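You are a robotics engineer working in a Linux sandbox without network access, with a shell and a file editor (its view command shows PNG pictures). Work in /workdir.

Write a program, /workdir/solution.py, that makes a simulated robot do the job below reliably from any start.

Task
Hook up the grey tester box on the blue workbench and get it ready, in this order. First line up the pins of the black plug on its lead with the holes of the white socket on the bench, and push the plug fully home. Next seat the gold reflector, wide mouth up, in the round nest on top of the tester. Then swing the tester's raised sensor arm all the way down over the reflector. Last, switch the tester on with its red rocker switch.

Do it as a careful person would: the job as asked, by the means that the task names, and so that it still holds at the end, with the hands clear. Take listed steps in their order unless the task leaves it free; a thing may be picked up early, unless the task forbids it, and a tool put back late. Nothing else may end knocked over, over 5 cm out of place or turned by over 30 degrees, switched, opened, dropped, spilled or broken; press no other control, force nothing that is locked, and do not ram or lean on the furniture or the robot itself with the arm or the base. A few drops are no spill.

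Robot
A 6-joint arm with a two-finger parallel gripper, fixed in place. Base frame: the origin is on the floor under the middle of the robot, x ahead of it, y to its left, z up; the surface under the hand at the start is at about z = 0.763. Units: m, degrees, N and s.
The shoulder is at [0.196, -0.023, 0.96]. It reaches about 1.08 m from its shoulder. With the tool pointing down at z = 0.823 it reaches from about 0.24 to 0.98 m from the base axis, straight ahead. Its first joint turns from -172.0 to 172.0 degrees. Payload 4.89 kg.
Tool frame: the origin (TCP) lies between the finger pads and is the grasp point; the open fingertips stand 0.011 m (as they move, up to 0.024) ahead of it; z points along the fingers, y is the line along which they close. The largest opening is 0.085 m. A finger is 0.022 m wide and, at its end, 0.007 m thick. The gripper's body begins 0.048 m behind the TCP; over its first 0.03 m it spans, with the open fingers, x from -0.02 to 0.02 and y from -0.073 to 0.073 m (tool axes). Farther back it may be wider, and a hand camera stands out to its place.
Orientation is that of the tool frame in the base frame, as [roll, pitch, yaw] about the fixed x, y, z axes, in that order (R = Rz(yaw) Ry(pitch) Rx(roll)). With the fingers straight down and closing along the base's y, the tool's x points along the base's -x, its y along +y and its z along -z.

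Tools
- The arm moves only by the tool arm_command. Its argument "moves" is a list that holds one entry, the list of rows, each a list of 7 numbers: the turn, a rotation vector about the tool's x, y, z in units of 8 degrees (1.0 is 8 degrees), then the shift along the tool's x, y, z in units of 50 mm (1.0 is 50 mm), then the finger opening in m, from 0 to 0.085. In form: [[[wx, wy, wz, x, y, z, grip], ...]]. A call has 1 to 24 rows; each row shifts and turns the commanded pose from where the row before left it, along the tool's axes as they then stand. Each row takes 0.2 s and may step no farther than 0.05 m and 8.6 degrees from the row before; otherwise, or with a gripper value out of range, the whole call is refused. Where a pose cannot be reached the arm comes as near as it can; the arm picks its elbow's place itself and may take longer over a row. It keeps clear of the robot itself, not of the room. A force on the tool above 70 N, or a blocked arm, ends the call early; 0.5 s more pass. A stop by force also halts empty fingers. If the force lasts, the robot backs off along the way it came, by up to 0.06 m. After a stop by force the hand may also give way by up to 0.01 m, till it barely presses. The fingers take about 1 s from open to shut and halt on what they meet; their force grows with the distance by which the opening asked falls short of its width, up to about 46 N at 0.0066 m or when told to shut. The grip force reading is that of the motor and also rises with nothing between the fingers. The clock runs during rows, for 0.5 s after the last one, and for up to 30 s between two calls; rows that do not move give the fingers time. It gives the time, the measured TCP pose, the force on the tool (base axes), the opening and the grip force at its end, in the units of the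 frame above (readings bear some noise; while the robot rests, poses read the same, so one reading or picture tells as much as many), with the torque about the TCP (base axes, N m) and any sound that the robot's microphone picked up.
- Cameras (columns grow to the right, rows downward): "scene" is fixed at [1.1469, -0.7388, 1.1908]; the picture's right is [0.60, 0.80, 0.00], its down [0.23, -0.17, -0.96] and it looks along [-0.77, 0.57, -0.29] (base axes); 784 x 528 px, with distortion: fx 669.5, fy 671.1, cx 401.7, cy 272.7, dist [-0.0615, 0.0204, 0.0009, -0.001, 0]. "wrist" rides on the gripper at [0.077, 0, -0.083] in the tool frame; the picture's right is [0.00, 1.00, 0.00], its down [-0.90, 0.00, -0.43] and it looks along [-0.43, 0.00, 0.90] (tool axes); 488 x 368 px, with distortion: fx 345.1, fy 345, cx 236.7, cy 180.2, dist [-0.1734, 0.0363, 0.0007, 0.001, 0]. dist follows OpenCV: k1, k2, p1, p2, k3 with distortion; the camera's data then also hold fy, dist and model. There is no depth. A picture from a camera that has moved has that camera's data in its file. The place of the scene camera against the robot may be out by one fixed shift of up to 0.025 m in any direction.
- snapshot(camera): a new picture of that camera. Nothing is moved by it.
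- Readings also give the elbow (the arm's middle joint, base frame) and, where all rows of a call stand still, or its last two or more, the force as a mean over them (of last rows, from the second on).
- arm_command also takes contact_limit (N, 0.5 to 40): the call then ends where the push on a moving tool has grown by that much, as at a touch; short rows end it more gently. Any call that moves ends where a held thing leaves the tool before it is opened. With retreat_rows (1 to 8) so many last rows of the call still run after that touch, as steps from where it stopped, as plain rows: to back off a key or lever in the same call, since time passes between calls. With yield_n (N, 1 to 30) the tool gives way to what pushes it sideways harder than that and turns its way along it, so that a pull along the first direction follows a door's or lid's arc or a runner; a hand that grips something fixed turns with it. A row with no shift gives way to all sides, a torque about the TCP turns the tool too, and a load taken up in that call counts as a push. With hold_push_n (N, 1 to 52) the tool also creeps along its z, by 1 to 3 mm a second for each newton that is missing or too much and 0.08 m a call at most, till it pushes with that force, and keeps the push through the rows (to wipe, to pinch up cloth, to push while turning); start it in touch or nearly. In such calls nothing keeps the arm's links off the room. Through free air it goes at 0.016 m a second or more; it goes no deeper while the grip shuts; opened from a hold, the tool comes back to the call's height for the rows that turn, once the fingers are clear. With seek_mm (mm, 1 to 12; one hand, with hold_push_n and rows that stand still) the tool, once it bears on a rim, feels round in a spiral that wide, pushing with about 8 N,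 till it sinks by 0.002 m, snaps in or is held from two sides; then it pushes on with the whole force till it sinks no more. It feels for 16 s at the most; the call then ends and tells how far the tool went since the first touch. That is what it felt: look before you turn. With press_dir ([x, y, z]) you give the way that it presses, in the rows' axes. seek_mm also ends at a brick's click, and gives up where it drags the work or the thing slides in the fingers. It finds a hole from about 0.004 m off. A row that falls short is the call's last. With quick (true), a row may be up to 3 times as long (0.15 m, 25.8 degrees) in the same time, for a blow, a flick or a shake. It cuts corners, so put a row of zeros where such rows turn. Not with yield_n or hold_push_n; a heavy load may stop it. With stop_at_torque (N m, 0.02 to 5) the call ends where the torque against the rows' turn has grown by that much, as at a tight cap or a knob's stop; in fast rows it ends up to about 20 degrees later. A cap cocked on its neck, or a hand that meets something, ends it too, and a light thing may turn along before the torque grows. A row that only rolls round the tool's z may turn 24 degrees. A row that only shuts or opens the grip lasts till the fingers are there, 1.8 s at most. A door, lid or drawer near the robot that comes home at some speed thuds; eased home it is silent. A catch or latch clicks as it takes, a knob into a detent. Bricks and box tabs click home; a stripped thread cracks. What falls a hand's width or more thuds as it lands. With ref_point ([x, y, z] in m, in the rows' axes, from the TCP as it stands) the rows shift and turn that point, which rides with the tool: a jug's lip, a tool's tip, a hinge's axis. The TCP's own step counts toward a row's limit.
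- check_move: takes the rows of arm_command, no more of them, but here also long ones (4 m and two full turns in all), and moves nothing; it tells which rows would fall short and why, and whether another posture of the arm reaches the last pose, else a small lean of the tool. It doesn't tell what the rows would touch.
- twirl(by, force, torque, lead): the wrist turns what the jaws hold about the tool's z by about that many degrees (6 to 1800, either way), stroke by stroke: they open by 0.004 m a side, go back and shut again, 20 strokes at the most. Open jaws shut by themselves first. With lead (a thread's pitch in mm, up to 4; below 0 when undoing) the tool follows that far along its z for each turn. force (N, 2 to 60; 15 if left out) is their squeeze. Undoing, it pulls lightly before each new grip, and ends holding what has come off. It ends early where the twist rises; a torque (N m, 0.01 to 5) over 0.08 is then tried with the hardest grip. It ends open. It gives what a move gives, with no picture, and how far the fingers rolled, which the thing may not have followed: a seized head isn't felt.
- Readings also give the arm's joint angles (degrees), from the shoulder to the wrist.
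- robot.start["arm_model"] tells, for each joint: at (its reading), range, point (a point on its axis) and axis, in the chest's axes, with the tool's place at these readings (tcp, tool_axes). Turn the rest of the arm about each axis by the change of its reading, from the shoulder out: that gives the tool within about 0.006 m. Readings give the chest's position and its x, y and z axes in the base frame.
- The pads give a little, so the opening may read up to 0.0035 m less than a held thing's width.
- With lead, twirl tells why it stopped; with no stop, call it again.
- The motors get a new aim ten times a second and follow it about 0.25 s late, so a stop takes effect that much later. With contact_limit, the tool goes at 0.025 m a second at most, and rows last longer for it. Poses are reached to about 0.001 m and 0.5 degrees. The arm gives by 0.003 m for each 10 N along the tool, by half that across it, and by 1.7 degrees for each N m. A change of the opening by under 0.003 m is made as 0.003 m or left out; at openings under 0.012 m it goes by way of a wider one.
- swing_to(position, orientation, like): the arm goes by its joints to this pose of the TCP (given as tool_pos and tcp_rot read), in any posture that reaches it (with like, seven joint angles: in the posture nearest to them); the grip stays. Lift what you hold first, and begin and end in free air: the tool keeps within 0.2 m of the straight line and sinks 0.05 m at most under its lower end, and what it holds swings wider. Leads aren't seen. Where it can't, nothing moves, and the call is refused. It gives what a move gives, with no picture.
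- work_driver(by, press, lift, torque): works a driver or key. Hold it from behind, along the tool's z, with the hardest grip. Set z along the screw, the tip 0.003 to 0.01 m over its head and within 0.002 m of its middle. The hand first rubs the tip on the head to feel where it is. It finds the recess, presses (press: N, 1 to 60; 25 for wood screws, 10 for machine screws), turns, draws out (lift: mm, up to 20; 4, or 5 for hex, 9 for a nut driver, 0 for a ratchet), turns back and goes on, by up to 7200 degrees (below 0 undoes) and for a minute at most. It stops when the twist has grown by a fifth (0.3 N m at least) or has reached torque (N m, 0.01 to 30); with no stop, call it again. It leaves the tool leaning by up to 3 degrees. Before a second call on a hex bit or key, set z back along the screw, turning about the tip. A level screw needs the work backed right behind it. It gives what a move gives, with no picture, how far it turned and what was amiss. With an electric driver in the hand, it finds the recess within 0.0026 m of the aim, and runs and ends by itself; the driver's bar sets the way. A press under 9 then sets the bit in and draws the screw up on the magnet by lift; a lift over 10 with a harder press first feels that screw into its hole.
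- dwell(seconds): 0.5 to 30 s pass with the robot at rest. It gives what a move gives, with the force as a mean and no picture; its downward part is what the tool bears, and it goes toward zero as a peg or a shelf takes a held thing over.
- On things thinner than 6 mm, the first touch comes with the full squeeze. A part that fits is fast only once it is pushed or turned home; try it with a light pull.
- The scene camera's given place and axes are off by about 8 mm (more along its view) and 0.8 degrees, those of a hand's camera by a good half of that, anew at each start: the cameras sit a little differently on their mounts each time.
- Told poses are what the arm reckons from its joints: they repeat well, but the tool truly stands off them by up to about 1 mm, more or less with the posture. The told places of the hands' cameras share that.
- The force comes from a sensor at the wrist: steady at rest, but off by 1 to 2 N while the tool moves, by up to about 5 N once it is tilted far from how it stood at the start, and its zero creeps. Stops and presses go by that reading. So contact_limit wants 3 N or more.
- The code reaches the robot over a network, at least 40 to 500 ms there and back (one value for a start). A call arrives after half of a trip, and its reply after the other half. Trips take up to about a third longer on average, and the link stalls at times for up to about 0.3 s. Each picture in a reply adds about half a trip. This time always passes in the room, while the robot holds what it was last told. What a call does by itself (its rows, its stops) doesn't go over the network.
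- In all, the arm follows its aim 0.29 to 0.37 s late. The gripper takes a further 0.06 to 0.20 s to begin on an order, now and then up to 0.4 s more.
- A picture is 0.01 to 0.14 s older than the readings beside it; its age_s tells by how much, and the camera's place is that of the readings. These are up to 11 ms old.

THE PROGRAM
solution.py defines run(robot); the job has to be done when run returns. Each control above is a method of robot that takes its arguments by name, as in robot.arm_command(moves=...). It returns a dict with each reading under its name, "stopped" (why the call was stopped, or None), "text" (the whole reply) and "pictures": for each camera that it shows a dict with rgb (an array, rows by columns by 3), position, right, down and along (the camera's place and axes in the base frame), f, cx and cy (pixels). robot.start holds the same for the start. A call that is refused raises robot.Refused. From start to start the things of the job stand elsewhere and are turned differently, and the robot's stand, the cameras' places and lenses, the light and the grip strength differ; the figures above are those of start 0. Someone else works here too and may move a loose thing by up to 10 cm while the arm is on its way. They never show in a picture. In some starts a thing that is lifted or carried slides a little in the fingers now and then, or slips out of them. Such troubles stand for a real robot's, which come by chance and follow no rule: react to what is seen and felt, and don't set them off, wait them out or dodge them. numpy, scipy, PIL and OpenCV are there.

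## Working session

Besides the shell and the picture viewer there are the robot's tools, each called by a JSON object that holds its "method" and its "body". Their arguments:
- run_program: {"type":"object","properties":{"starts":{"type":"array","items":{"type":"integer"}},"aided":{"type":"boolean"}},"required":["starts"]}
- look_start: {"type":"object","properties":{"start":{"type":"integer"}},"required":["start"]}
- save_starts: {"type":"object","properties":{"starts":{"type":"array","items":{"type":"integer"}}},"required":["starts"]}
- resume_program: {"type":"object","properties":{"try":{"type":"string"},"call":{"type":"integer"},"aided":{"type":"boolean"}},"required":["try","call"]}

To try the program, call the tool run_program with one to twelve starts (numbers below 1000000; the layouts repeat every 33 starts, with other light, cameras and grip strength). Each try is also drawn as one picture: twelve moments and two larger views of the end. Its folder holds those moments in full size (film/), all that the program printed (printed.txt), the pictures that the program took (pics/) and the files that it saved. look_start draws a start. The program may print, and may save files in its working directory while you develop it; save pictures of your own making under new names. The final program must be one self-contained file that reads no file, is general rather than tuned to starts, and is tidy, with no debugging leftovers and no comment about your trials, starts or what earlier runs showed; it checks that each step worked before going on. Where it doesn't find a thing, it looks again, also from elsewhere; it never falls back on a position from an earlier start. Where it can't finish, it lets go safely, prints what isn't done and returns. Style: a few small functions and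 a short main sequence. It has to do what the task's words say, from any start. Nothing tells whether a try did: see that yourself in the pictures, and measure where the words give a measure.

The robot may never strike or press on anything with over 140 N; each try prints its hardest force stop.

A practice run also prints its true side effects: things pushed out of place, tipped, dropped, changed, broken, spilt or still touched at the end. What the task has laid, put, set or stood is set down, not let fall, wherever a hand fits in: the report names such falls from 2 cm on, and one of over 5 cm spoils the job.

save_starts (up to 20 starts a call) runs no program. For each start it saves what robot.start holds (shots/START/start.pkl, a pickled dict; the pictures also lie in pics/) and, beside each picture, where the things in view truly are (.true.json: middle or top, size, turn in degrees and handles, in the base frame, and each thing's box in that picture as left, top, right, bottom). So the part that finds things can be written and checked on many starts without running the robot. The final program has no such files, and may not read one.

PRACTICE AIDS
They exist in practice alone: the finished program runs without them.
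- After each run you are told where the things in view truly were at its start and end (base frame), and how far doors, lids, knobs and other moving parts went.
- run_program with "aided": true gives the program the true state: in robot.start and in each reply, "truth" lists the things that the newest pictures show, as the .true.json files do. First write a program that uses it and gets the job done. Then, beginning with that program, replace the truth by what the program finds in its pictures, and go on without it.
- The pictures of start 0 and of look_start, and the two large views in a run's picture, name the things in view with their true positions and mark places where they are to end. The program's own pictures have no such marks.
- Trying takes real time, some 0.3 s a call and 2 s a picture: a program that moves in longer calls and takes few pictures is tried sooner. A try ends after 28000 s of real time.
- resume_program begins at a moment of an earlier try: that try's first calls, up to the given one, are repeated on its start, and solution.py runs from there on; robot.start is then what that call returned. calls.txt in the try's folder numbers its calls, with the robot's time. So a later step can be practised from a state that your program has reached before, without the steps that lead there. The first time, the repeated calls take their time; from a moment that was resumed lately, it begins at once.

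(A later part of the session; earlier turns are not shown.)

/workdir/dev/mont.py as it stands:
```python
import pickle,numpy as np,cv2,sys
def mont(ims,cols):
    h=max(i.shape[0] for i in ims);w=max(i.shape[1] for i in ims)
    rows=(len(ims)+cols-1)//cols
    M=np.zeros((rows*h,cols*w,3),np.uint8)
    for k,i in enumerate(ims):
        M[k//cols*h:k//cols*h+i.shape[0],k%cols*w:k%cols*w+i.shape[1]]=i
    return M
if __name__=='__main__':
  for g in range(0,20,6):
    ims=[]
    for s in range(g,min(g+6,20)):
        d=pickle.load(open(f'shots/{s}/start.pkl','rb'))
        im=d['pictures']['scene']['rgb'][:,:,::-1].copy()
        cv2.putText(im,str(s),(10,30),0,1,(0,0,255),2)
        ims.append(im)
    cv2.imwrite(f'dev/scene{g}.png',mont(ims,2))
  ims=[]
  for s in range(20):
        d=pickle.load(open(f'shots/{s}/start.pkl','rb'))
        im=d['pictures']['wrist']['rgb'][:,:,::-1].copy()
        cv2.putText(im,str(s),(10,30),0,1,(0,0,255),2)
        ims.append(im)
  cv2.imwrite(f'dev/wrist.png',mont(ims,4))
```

{"method": "run_program", "body": {"starts": [30,31,32,126,128,200,300,415,508,1000]}}

```text
start 30: the program ran to its end; ended at 265 s after 123 calls; force stops 0; side effects: none; picture: runs/034_start30/film.png
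truly, at the start (base frame, m): tester plug middle [0.639, -0.315, 0.788], turned 158.0 degrees; socket middle [0.814, -0.123, 0.795], turned 46.0 degrees; gold reflector middle [0.187, -0.528, 0.787], turned 10.0 degrees; tester nest top [0.545, -0.483, 0.809], turned 46.0 degrees; sensor arm middle [0.507, -0.348, 0.916], turned to 120.0 degrees (shut 0.0, open 120.0); power switch middle [0.64, -0.471, 0.814], turned to -12.0 degrees (shut -12.0, open 12.0); frosted lens middle [0.375, -0.53, 0.769], turned 46.0 degrees; reflector middle [0.288, -0.632, 0.791], turned -143.0 degrees; black lens tray middle [0.404, -0.562, 0.773], turned 43.0 degrees
truly, at the end (base frame, m): tester plug middle [0.814, -0.123, 0.811], turned 45.0 degrees; socket middle [0.814, -0.123, 0.795], turned 46.0 degrees; gold reflector middle [0.546, -0.483, 0.832], turned 170.0 degrees; tester nest top [0.545, -0.483, 0.809], turned 46.0 degrees; sensor arm middle [0.549, -0.461, 0.916], turned to -0.0 degrees (shut 0.0, open 120.0); power switch middle [0.641, -0.472, 0.814], turned to 12.0 degrees (shut -12.0, open 12.0); test button middle [0.67, -0.441, 0.813], slid to -0.0 (shut 0.0, open 0.003); ink pad middle [0.74, -0.548, 0.772], turned 46.0 degrees; tester lead middle [0.717, -0.247, 0.795]; count button middle [0.855, -0.427, 0.803], slid to -0.0 (shut 0.0, open 0.003); frosted lens middle [0.435, -0.595, 0.769], turned 46.0 degrees; reset button middle [0.88, -0.401, 0.803], slid to -0.0 (shut 0.0, open 0.003); rubber stamp middle [0.86, -0.526, 0.803], turned 46.0 degrees; black lens tray middle [0.404, -0.562, 0.773], turned 43.0 degrees; frosted lens middle [0.375, -0.53, 0.769], turned 46.0 degrees; bagged clear lens middle [0.54, -0.772, 0.778], turned 131.0 degrees
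truly, parts that move: sensor arm turns from 0 (shut) to 120 (open) degrees: 120 at the start, -0 to 120 on the way, -0 at the end; power switch turns from -12 (shut) to 12 (open) degrees: -12 at the start, -12 to 12 on the way, 12 at the end; test button slides from 0 (shut) to 3 (open) mm: -0 at the start, -0 to -0 on the way, -0 at the end; count button slides from 0 (shut) to 3 (open) mm: -0 at the start, -0 to -0 on the way, -0 at the end; reset button slides from 0 (shut) to 3 (open) mm: -0 at the start, -0 to -0 on the way, -0 at the end; bench scale tare button slides from 0 (shut) to 2 (open) mm: -0 at the start, -0 to -0 on the way, -0 at the end

start 31: the program ran to its end; ended at 263 s after 114 calls; force stops 0; side effects: none; picture: runs/034_start31/film.png
truly, at the start (base frame, m): tester plug middle [0.798, -0.154, 0.788], turned -118.0 degrees; socket middle [0.903, -0.063, 0.794], turned 51.0 degrees; gold reflector middle [0.299, -0.45, 0.787], turned 42.0 degrees; tester nest top [0.67, -0.446, 0.808], turned 51.0 degrees; sensor arm middle [0.619, -0.316, 0.916], turned to 120.0 degrees (shut 0.0, open 120.0); power switch middle [0.763, -0.425, 0.814], turned to -12.0 degrees (shut -12.0, open 12.0); reflector middle [0.428, -0.62, 0.791], turned -137.0 degrees; frosted lens middle [0.505, -0.51, 0.768], turned 51.0 degrees
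truly, at the end (base frame, m): tester plug middle [0.903, -0.062, 0.811], turned 51.0 degrees; socket middle [0.903, -0.063, 0.794], turned 51.0 degrees; gold reflector middle [0.669, -0.445, 0.832], turned -62.0 degrees; tester nest top [0.67, -0.446, 0.808], turned 51.0 degrees; sensor arm middle [0.671, -0.425, 0.916], turned to -0.0 degrees (shut 0.0, open 120.0); power switch middle [0.764, -0.426, 0.814], turned to 12.0 degrees (shut -12.0, open 12.0); test button middle [0.79, -0.393, 0.812], slid to -0.0 (shut 0.0, open 0.003); ink pad middle [0.871, -0.493, 0.771], turned 51.0 degrees; tester lead middle [0.782, -0.173, 0.79]; count button middle [0.973, -0.361, 0.802], slid to -0.0 (shut 0.0, open 0.003); frosted lens middle [0.571, -0.569, 0.768], turned 51.0 degrees; reset button middle [0.996, -0.333, 0.802], slid to -0.0 (shut 0.0, open 0.003); rubber stamp middle [0.988, -0.459, 0.802], turned 51.0 degrees; black lens tray middle [0.537, -0.539, 0.772], turned 48.0 degrees; frosted lens middle [0.505, -0.51, 0.768], turned 51.0 degrees; reflector middle [0.494, -0.678, 0.791], turned -173.0 degrees
truly, parts that move: sensor arm turns from 0 (shut) to 120 (open) degrees: 120 at the start, -0 to 120 on the way, -0 at the end; power switch turns from -12 (shut) to 12 (open) degrees: -12 at the start, -12 to 12 on the way, 12 at the end; test button slides from 0 (shut) to 3 (open) mm: -0 at the start, -0 to -0 on the way, -0 at the end; count button slides from 0 (shut) to 3 (open) mm: -0 at the start, -0 to -0 on the way, -0 at the end; reset button slides from 0 (shut) to 3 (open) mm: -0 at the start, -0 to -0 on the way, -0 at the end; bench scale tare button slides from 0 (shut) to 2 (open) mm: -0 at the start, -0 to -0 on the way, -0 at the end

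start 32: the program ran to its end; ended at 250 s after 120 calls; force stops 0; side effects: none; picture: runs/034_start32/film.png
truly, at the start (base frame, m): tester plug middle [0.74, -0.135, 0.774], turned -16.0 degrees; socket middle [0.88, -0.063, 0.781], turned 49.0 degrees; gold reflector middle [0.323, -0.287, 0.774], turned -178.0 degrees; tester nest top [0.63, -0.436, 0.795], turned 49.0 degrees; sensor arm middle [0.585, -0.304, 0.903], turned to 120.0 degrees (shut 0.0, open 120.0); power switch middle [0.724, -0.419, 0.801], turned to -12.0 degrees (shut -12.0, open 12.0); tester lead middle [0.657, -0.195, 0.764]
truly, at the end (base frame, m): tester plug middle [0.88, -0.063, 0.798], turned 48.0 degrees; socket middle [0.88, -0.063, 0.781], turned 49.0 degrees; gold reflector middle [0.63, -0.435, 0.819], turned 50.0 degrees; tester nest top [0.63, -0.436, 0.795], turned 49.0 degrees; sensor arm middle [0.632, -0.415, 0.903], turned to -0.0 degrees (shut 0.0, open 120.0); power switch middle [0.725, -0.42, 0.801], turned to 12.0 degrees (shut -12.0, open 12.0); test button middle [0.752, -0.388, 0.799], slid to -0.0 (shut 0.0, open 0.003); ink pad middle [0.828, -0.491, 0.758], turned 49.0 degrees; tester lead middle [0.754, -0.168, 0.778]; count button middle [0.936, -0.364, 0.789], slid to -0.0 (shut 0.0, open 0.003); frosted lens middle [0.526, -0.554, 0.755], turned 49.0 degrees; reset button middle [0.96, -0.337, 0.789], slid to -0.0 (shut 0.0, open 0.003); rubber stamp middle [0.947, -0.463, 0.789], turned 49.0 degrees; black lens tray middle [0.494, -0.523, 0.759], turned 46.0 degrees; frosted lens middle [0.463, -0.493, 0.755], turned 49.0 degrees; bagged clear lens middle [0.64, -0.725, 0.765], turned 134.0 degrees
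truly, parts that move: sensor arm turns from 0 (shut) to 120 (open) degrees: 120 at the start, -0 to 120 on the way, -0 at the end; power switch turns from -12 (shut) to 12 (open) degrees: -12 at the start, -12 to 12 on the way, 12 at the end; test button slides from 0 (shut) to 3 (open) mm: -0 at the start, -0 to -0 on the way, -0 at the end; count button slides from 0 (shut) to 3 (open) mm: -0 at the start, -0 to -0 on the way, -0 at the end; reset button slides from 0 (shut) to 3 (open) mm: -0 at the start, -0 to -0 on the way, -0 at the end; bench scale tare button slides from 0 (shut) to 2 (open) mm: -0 at the start, -0 to -0 on the way, -0 at the end

start 126: the program ran to its end; ended at 244 s after 122 calls; force stops 0; side effects: none; picture: runs/034_start126/film.png
truly, at the start (base frame, m): tester plug middle [0.749, -0.17, 0.783], turned 149.0 degrees; socket middle [0.827, -0.145, 0.789], turned 45.0 degrees; gold reflector middle [0.453, -0.311, 0.782], turned -79.0 degrees; tester nest top [0.558, -0.505, 0.803], turned 45.0 degrees; sensor arm middle [0.52, -0.37, 0.911], turned to 120.0 degrees (shut 0.0, open 120.0); power switch middle [0.653, -0.493, 0.809], turned to -12.0 degrees (shut -12.0, open 12.0); tester lead middle [0.702, -0.257, 0.771]; test button middle [0.683, -0.463, 0.808], slid to -0.0 (shut 0.0, open 0.003)
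truly, at the end (base frame, m): tester plug middle [0.828, -0.145, 0.806], turned 46.0 degrees; socket middle [0.827, -0.145, 0.789], turned 45.0 degrees; gold reflector middle [0.558, -0.504, 0.827], turned 164.0 degrees; tester nest top [0.558, -0.505, 0.803], turned 45.0 degrees; sensor arm middle [0.562, -0.483, 0.911], turned to -0.0 degrees (shut 0.0, open 120.0); power switch middle [0.654, -0.494, 0.809], turned to 12.0 degrees (shut -12.0, open 12.0); test button middle [0.683, -0.463, 0.808], slid to -0.0 (shut 0.0, open 0.003); ink pad middle [0.753, -0.57, 0.766], turned 45.0 degrees; tester lead middle [0.705, -0.25, 0.778]; count button middle [0.868, -0.449, 0.798], slid to -0.0 (shut 0.0, open 0.003); reset button middle [0.893, -0.424, 0.798], slid to -0.0 (shut 0.0, open 0.003); rubber stamp middle [0.873, -0.548, 0.797], turned 45.0 degrees; black lens tray middle [0.417, -0.583, 0.767], turned 42.0 degrees; frosted lens middle [0.388, -0.552, 0.764], turned 45.0 degrees; bench scale middle [0.991, -0.307, 0.767], turned 41.0 degrees
truly, parts that move: sensor arm turns from 0 (shut) to 120 (open) degrees: 120 at the start, -0 to 120 on the way, -0 at the end; power switch turns from -12 (shut) to 12 (open) degrees: -12 at the start, -12 to 12 on the way, 12 at the end; test button slides from 0 (shut) to 3 (open) mm: -0 at the start, -0 to -0 on the way, -0 at the end; count button slides from 0 (shut) to 3 (open) mm: -0 at the start, -0 to -0 on the way, -0 at the end; reset button slides from 0 (shut) to 3 (open) mm: -0 at the start, -0 to -0 on the way, -0 at the end; bench scale tare button slides from 0 (shut) to 2 (open) mm: -0 at the start, -0 to -0 on the way, -0 at the end

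start 128: the program ran to its end; ended at 255 s after 120 calls; force stops 0; side effects: none; picture: runs/034_start128/film.png
truly, at the start (base frame, m): tester plug middle [0.592, -0.315, 0.784], turned -88.0 degrees; socket middle [0.885, -0.129, 0.794], turned 47.0 degrees; gold reflector middle [0.417, -0.167, 0.786], turned 4.0 degrees; tester nest top [0.626, -0.496, 0.808], turned 47.0 degrees; sensor arm middle [0.584, -0.363, 0.915], turned to 120.0 degrees (shut 0.0, open 120.0); power switch middle [0.72, -0.482, 0.813], turned to -12.0 degrees (shut -12.0, open 12.0); tester lead middle [0.606, -0.303, 0.776]
truly, at the end (base frame, m): tester plug middle [0.885, -0.129, 0.81], turned 47.0 degrees; socket middle [0.885, -0.129, 0.794], turned 47.0 degrees; gold reflector middle [0.626, -0.497, 0.831], turned 139.0 degrees; tester nest top [0.626, -0.496, 0.808], turned 47.0 degrees; sensor arm middle [0.629, -0.475, 0.915], turned to -0.0 degrees (shut 0.0, open 120.0); power switch middle [0.722, -0.483, 0.813], turned to 12.0 degrees (shut -12.0, open 12.0); test button middle [0.75, -0.451, 0.812], slid to -0.0 (shut 0.0, open 0.003); ink pad middle [0.823, -0.557, 0.771], turned 47.0 degrees; tester lead middle [0.754, -0.23, 0.803]; count button middle [0.934, -0.432, 0.802], slid to -0.0 (shut 0.0, open 0.003); reset button middle [0.959, -0.406, 0.802], slid to -0.0 (shut 0.0, open 0.003); frosted lens middle [0.519, -0.611, 0.768], turned 47.0 degrees; rubber stamp middle [0.942, -0.531, 0.802], turned 47.0 degrees; black lens tray middle [0.488, -0.579, 0.772], turned 44.0 degrees; frosted lens middle [0.457, -0.549, 0.768], turned 47.0 degrees; reflector middle [0.373, -0.653, 0.79], turned -141.0 degrees
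truly, parts that move: sensor arm turns from 0 (shut) to 120 (open) degrees: 120 at the start, -0 to 120 on the way, -0 at the end; power switch turns from -12 (shut) to 12 (open) degrees: -12 at the start, -12 to 12 on the way, 12 at the end; test button slides from 0 (shut) to 3 (open) mm: -0 at the start, -0 to -0 on the way, -0 at the end; count button slides from 0 (shut) to 3 (open) mm: -0 at the start, -0 to -0 on the way, -0 at the end; reset button slides from 0 (shut) to 3 (open) mm: -0 at the start, -0 to -0 on the way, -0 at the end; bench scale tare button slides from 0 (shut) to 2 (open) mm: -0 at the start, -0 to -0 on the way, -0 at the end

start 200: the program ran to its end; ended at 280 s after 123 calls; force stops 0; side effects: none; picture: runs/034_start200/film.png
truly, at the start (base frame, m): tester plug middle [0.636, -0.318, 0.774], turned 174.0 degrees; socket middle [0.848, -0.247, 0.781], turned 41.0 degrees; gold reflector middle [0.462, -0.287, 0.774], turned 85.0 degrees; tester nest top [0.552, -0.585, 0.795], turned 41.0 degrees; sensor arm middle [0.525, -0.448, 0.903], turned to 120.0 degrees (shut 0.0, open 120.0); power switch middle [0.648, -0.58, 0.801], turned to -12.0 degrees (shut -12.0, open 12.0); tester lead middle [0.628, -0.37, 0.763]
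truly, at the end (base frame, m): tester plug middle [0.848, -0.247, 0.798], turned 41.0 degrees; socket middle [0.848, -0.247, 0.781], turned 41.0 degrees; gold reflector middle [0.552, -0.585, 0.819], turned -141.0 degrees; tester nest top [0.552, -0.585, 0.795], turned 41.0 degrees; sensor arm middle [0.558, -0.564, 0.903], turned to -0.0 degrees (shut 0.0, open 120.0); power switch middle [0.649, -0.581, 0.801], turned to 12.0 degrees (shut -12.0, open 12.0); test button middle [0.68, -0.553, 0.799], slid to -0.0 (shut 0.0, open 0.003); ink pad middle [0.742, -0.665, 0.758], turned 41.0 degrees; tester lead middle [0.717, -0.341, 0.772]; count button middle [0.866, -0.553, 0.789], slid to -0.0 (shut 0.0, open 0.003); frosted lens middle [0.434, -0.688, 0.755], turned 41.0 degrees; rubber stamp middle [0.863, -0.652, 0.789], turned 41.0 degrees; black lens tray middle [0.406, -0.653, 0.759], turned 38.0 degrees; frosted lens middle [0.379, -0.619, 0.755], turned 41.0 degrees; bagged clear lens middle [0.525, -0.873, 0.765], turned 126.0 degrees; lens bag middle [0.508, -0.871, 0.76]
truly, parts that move: sensor arm turns from 0 (shut) to 120 (open) degrees: 120 at the start, -0 to 120 on the way, -0 at the end; power switch turns from -12 (shut) to 12 (open) degrees: -12 at the start, -12 to 12 on the way, 12 at the end; test button slides from 0 (shut) to 3 (open) mm: -0 at the start, -0 to -0 on the way, -0 at the end; reset button slides from 0 (shut) to 3 (open) mm: -0 at the start, -0 to -0 on the way, -0 at the end; count button slides from 0 (shut) to 3 (open) mm: -0 at the start, -0 to -0 on the way, -0 at the end; bench scale tare button slides from 0 (shut) to 2 (open) mm: -0 at the start, -0 to -0 on the way, -0 at the end

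start 300: the program ran to its end; ended at 266 s after 113 calls; force stops 0; side effects: none; picture: runs/034_start300/film.png
truly, at the start (base frame, m): tester plug middle [0.689, -0.133, 0.788], turned 128.0 degrees; socket middle [0.862, -0.056, 0.794], turned 49.0 degrees; gold reflector middle [0.316, -0.39, 0.787], turned 101.0 degrees; tester nest top [0.616, -0.431, 0.808], turned 49.0 degrees; sensor arm middle [0.569, -0.299, 0.916], turned to 120.0 degrees (shut 0.0, open 120.0); power switch middle [0.71, -0.413, 0.814], turned to -12.0 degrees (shut -12.0, open 12.0); reflector middle [0.368, -0.595, 0.791], turned -139.0 degrees; reflector middle [0.31, -0.667, 0.791], turned -115.0 degrees; frosted lens middle [0.449, -0.489, 0.769], turned 49.0 degrees; reflector middle [0.432, -0.656, 0.791], turned -175.0 degrees; reflector middle [0.256, -0.734, 0.791], turned 112.0 degrees; grey work tray middle [0.347, -0.694, 0.778], turned 51.0 degrees; black lens tray middle [0.48, -0.518, 0.772], turned 46.0 degrees; reflector middle [0.381, -0.719, 0.791], turned 78.0 degrees
truly, at the end (base frame, m): tester plug middle [0.862, -0.056, 0.811], turned 49.0 degrees; socket middle [0.862, -0.056, 0.794], turned 49.0 degrees; gold reflector middle [0.617, -0.432, 0.832], turned -2.0 degrees; tester nest top [0.616, -0.431, 0.808], turned 49.0 degrees; sensor arm middle [0.618, -0.409, 0.916], turned to -0.0 degrees (shut 0.0, open 120.0); power switch middle [0.711, -0.414, 0.814], turned to 12.0 degrees (shut -12.0, open 12.0); test button middle [0.738, -0.382, 0.813], slid to -0.0 (shut 0.0, open 0.003); ink pad middle [0.814, -0.484, 0.772], turned 49.0 degrees; tester lead middle [0.745, -0.166, 0.784]; count button middle [0.922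, -0.356, 0.803], slid to -0.0 (shut 0.0, open 0.003); reset button middle [0.945, -0.329, 0.803], slid to -0.0 (shut 0.0, open 0.003); frosted lens middle [0.513, -0.549, 0.769], turned 49.0 degrees; rubber stamp middle [0.933, -0.455, 0.802], turned 49.0 degrees; black lens tray middle [0.48, -0.518, 0.772], turned 46.0 degrees; frosted lens middle [0.449, -0.489, 0.769], turned 49.0 degrees; bagged clear lens middle [0.628, -0.72, 0.778], turned 134.0 degrees
truly, parts that move: sensor arm turns from 0 (shut) to 120 (open) degrees: 120 at the start, -0 to 120 on the way, -0 at the end; power switch turns from -12 (shut) to 12 (open) degrees: -12 at the start, -12 to 12 on the way, 12 at the end; test button slides from 0 (shut) to 3 (open) mm: -0 at the start, -0 to -0 on the way, -0 at the end; count button slides from 0 (shut) to 3 (open) mm: -0 at the start, -0 to -0 on the way, -0 at the end; reset button slides from 0 (shut) to 3 (open) mm: -0 at the start, -0 to -0 on the way, -0 at the end; bench scale tare button slides from 0 (shut) to 2 (open) mm: -0 at the start, -0 to -0 on the way, -0 at the end

start 415: the program ran to its end; ended at 273 s after 127 calls; force stops 0; side effects: none; picture: runs/034_start415/film.png
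truly, at the start (base frame, m): tester plug middle [0.674, -0.172, 0.792], turned -45.0 degrees; socket middle [0.838, -0.132, 0.798], turned 43.0 degrees; gold reflector middle [0.306, -0.36, 0.791], turned 140.0 degrees; tester nest top [0.55, -0.477, 0.812], turned 43.0 degrees; sensor arm middle [0.519, -0.341, 0.92], turned to 120.0 degrees (shut 0.0, open 120.0); power switch middle [0.645, -0.47, 0.818], turned to -12.0 degrees (shut -12.0, open 12.0); reflector middle [0.286, -0.612, 0.795], turned -146.0 degrees; reflector middle [0.22, -0.677, 0.795], turned -122.0 degrees; reflector middle [0.159, -0.737, 0.795], turned 105.0 degrees; grey work tray middle [0.253, -0.708, 0.782], turned 45.0 degrees; reflector middle [0.342, -0.68, 0.795], turned 178.0 degrees; reflector middle [0.284, -0.737, 0.795], turned 72.0 degrees
truly, at the end (base frame, m): tester plug middle [0.838, -0.132, 0.815], turned 42.0 degrees; socket middle [0.838, -0.132, 0.798], turned 43.0 degrees; gold reflector middle [0.55, -0.477, 0.836], turned 5.0 degrees; tester nest top [0.55, -0.477, 0.812], turned 43.0 degrees; sensor arm middle [0.555, -0.456, 0.92], turned to -0.0 degrees (shut 0.0, open 120.0); power switch middle [0.646, -0.471, 0.818], turned to 12.0 degrees (shut -12.0, open 12.0); test button middle [0.677, -0.442, 0.817], slid to -0.0 (shut 0.0, open 0.003); ink pad middle [0.742, -0.553, 0.775], turned 43.0 degrees; tester lead middle [0.701, -0.224, 0.795]; count button middle [0.863, -0.437, 0.807], slid to -0.0 (shut 0.0, open 0.003); frosted lens middle [0.434, -0.583, 0.773], turned 43.0 degrees; reset button middle [0.889, -0.413, 0.807], slid to -0.0 (shut 0.0, open 0.003); rubber stamp middle [0.863, -0.536, 0.806], turned 43.0 degrees; black lens tray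 middle [0.405, -0.549, 0.776], turned 40.0 degrees; frosted lens middle [0.378, -0.515, 0.773], turned 43.0 degrees; bagged clear lens middle [0.53, -0.765, 0.782], turned 128.0 degrees
truly, parts that move: sensor arm turns from 0 (shut) to 120 (open) degrees: 120 at the start, -0 to 120 on the way, -0 at the end; power switch turns from -12 (shut) to 12 (open) degrees: -12 at the start, -12 to 12 on the way, 12 at the end; test button slides from 0 (shut) to 3 (open) mm: -0 at the start, -0 to -0 on the way, -0 at the end; count button slides from 0 (shut) to 3 (open) mm: -0 at the start, -0 to -0 on the way, -0 at the end; reset button slides from 0 (shut) to 3 (open) mm: -0 at the start, -0 to -0 on the way, -0 at the end; bench scale tare button slides from 0 (shut) to 2 (open) mm: -0 at the start, -0 to -0 on the way, -0 at the end

start 508: the program ran to its end; ended at 258 s after 121 calls; force stops 0; side effects: none; picture: runs/034_start508/film.png
truly, at the start (base frame, m): tester plug middle [0.765, -0.247, 0.786], turned -21.0 degrees; socket middle [0.87, -0.071, 0.793], turned 51.0 degrees; gold reflector middle [0.3, -0.26, 0.785], turned 117.0 degrees; tester nest top [0.636, -0.454, 0.807], turned 51.0 degrees; sensor arm middle [0.585, -0.324, 0.915], turned to 120.0 degrees (shut 0.0, open 120.0); power switch middle [0.729, -0.433, 0.812], turned to -12.0 degrees (shut -12.0, open 12.0)
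truly, at the end (base frame, m): tester plug middle [0.87, -0.071, 0.81], turned 51.0 degrees; socket middle [0.87, -0.071, 0.793], turned 51.0 degrees; gold reflector middle [0.635, -0.453, 0.83], turned -109.0 degrees; tester nest top [0.636, -0.454, 0.807], turned 51.0 degrees; sensor arm middle [0.637, -0.432, 0.915], turned to -0.0 degrees (shut 0.0, open 120.0); power switch middle [0.73, -0.434, 0.812], turned to 12.0 degrees (shut -12.0, open 12.0); test button middle [0.756, -0.401, 0.811], slid to -0.0 (shut 0.0, open 0.003); ink pad middle [0.836, -0.501, 0.77], turned 51.0 degrees; tester lead middle [0.751, -0.18, 0.788]; count button middle [0.939, -0.37, 0.801], slid to -0.0 (shut 0.0, open 0.003); frosted lens middle [0.536, -0.576, 0.767], turned 51.0 degrees; reset button middle [0.962, -0.342, 0.801], slid to -0.0 (shut 0.0, open 0.003); rubber stamp middle [0.953, -0.468, 0.801], turned 51.0 degrees; black lens tray middle [0.503, -0.546, 0.771], turned 48.0 degrees; frosted lens middle [0.471, -0.517, 0.767], turned 51.0 degrees; bagged clear lens middle [0.657, -0.742, 0.776], turned 136.0 degrees
truly, parts that move: sensor arm turns from 0 (shut) to 120 (open) degrees: 120 at the start, -0 to 120 on the way, -0 at the end; power switch turns from -12 (shut) to 12 (open) degrees: -12 at the start, -12 to 12 on the way, 12 at the end; test button slides from 0 (shut) to 3 (open) mm: -0 at the start, -0 to -0 on the way, -0 at the end; count button slides from 0 (shut) to 3 (open) mm: -0 at the start, -0 to -0 on the way, -0 at the end; reset button slides from 0 (shut) to 3 (open) mm: -0 at the start, -0 to -0 on the way, -0 at the end; bench scale tare button slides from 0 (shut) to 2 (open) mm: -0 at the start, -0 to -0 on the way, -0 at the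 end

start 1000: the program ran to its end; ended at 278 s after 113 calls; force stops 0; side effects: none; picture: runs/034_start1000/film.png
truly, at the start (base frame, m): tester plug middle [0.582, -0.322, 0.793], turned -170.0 degrees; socket middle [0.807, -0.212, 0.8], turned 42.0 degrees; gold reflector middle [0.253, -0.525, 0.792], turned 138.0 degrees; tester nest top [0.515, -0.553, 0.814], turned 42.0 degrees; sensor arm middle [0.486, -0.416, 0.921], turned to 120.0 degrees (shut 0.0, open 120.0); power switch middle [0.611, -0.547, 0.819], turned to -12.0 degrees (shut -12.0, open 12.0); tester lead middle [0.576, -0.349, 0.779]; test button middle [0.643, -0.52, 0.818], slid to -0.0 (shut 0.0, open 0.003)
truly, at the end (base frame, m): tester plug middle [0.807, -0.212, 0.816], turned 42.0 degrees; gold reflector middle [0.515, -0.553, 0.837], turned -51.0 degrees; tester nest top [0.515, -0.553, 0.814], turned 42.0 degrees; sensor arm middle [0.52, -0.532, 0.921], turned to -0.0 degrees (shut 0.0, open 120.0); power switch middle [0.612, -0.548, 0.819], turned to 12.0 degrees (shut -12.0, open 12.0); test button middle [0.643, -0.52, 0.818], slid to -0.0 (shut 0.0, open 0.003); ink pad middle [0.706, -0.631, 0.777], turned 42.0 degrees; tester lead middle [0.676, -0.306, 0.789]; count button middle [0.828, -0.517, 0.808], slid to -0.0 (shut 0.0, open 0.003); frosted lens middle [0.398, -0.658, 0.774], turned 42.0 degrees; rubber stamp middle [0.827, -0.616, 0.808], turned 42.0 degrees; black lens tray middle [0.37, -0.623, 0.778], turned 39.0 degrees; frosted lens middle [0.343, -0.589, 0.774], turned 42.0 degrees; bagged clear lens middle [0.491, -0.841, 0.783], turned 127.0 degrees; lens bag middle [0.475, -0.839, 0.779]; bagged clear lens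 middle [0.494, -0.843, 0.781], turned 110.0 degrees
truly, parts that move: sensor arm turns from 0 (shut) to 120 (open) degrees: 120 at the start, -0 to 120 on the way, -0 at the end; power switch turns from -12 (shut) to 12 (open) degrees: -12 at the start, -12 to 12 on the way, 12 at the end; test button slides from 0 (shut) to 3 (open) mm: -0 at the start, -0 to -0 on the way, -0 at the end; count button slides from 0 (shut) to 3 (open) mm: -0 at the start, -0 to -0 on the way, -0 at the end; reset button slides from 0 (shut) to 3 (open) mm: -0 at the start, -0 to -0 on the way, -0 at the end; bench scale tare button slides from 0 (shut) to 2 (open) mm: -0 at the start, -0 to -0 on the way, -0 at the end
```

```bash
cd /workdir/runs; ls 034_start30 034_start30/film; wc -c 034_*/printed.txt; head -5 034_start30/calls.txt | cut -c1-200; for d in 034_*; do echo $d "seek:" $(grep -c seek_mm $d/calls.txt) "left:" $(grep -c "left the tool" $d/calls.txt) "thud:" $(grep -c thud $d/calls.txt) "check_move:" $(grep -c check_move $d/calls.txt); done; cd ../dev; python - <<'E'
import cv2,glob
from mont import mont
ims=[]
for s in (30,31,32,126,128,200,300,415,508,1000):
    f=sorted(glob.glob(f'/workdir/runs/034_start{s}/pics/*wrist*.png'))[-1]
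    im=cv2.imread(f); cv2.putText(im,str(s),(5,28),0,1,(0,0,255),2); ims.append(cv2.resize(im,(390,294),interpolation=cv2.INTER_AREA))
cv2.imwrite('m0.png',mont(ims,5))
E
```

```text
034_start30:
calls.txt
film
film.png
pics
printed.txt
solution.py

034_start30/film:
00_0s.png
01_22s.png
02_36s.png
03_55s.png
04_80s.png
05_105s.png
06_119s.png
07_141s.png
08_170s.png
09_205s.png
10_232s.png
11_265s.png
0 034_start1000/printed.txt
0 034_start126/printed.txt
0 034_start128/printed.txt
0 034_start200/printed.txt
0 034_start30/printed.txt
0 034_start300/printed.txt
0 034_start31/printed.txt
0 034_start32/printed.txt
0 034_start415/printed.txt
0 034_start508/printed.txt
0 total
1 2.8 s arm_command
2 3.0 s snapshot
3 4.8 s arm_command
4 5.0 s snapshot
5 8.0 s arm_command
034_start1000 seek: 0 left: 0 thud: 0 check_move: 5
034_start126 seek: 0 left: 0 thud: 0 check_move: 5
034_start128 seek: 0 left: 0 thud: 0 check_move: 5
034_start200 seek: 0 left: 0 thud: 0 check_move: 5
034_start30 seek: 0 left: 0 thud: 0 check_move: 5
034_start300 seek: 0 left: 0 thud: 0 check_move: 5
034_start31 seek: 0 left: 0 thud: 0 check_move: 5
034_start32 seek: 0 left: 0 thud: 0 check_move: 5
034_start415 seek: 0 left: 0 thud: 0 check_move: 5
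034_start508 seek: 0 left: 0 thud: 0 check_move: 5
```

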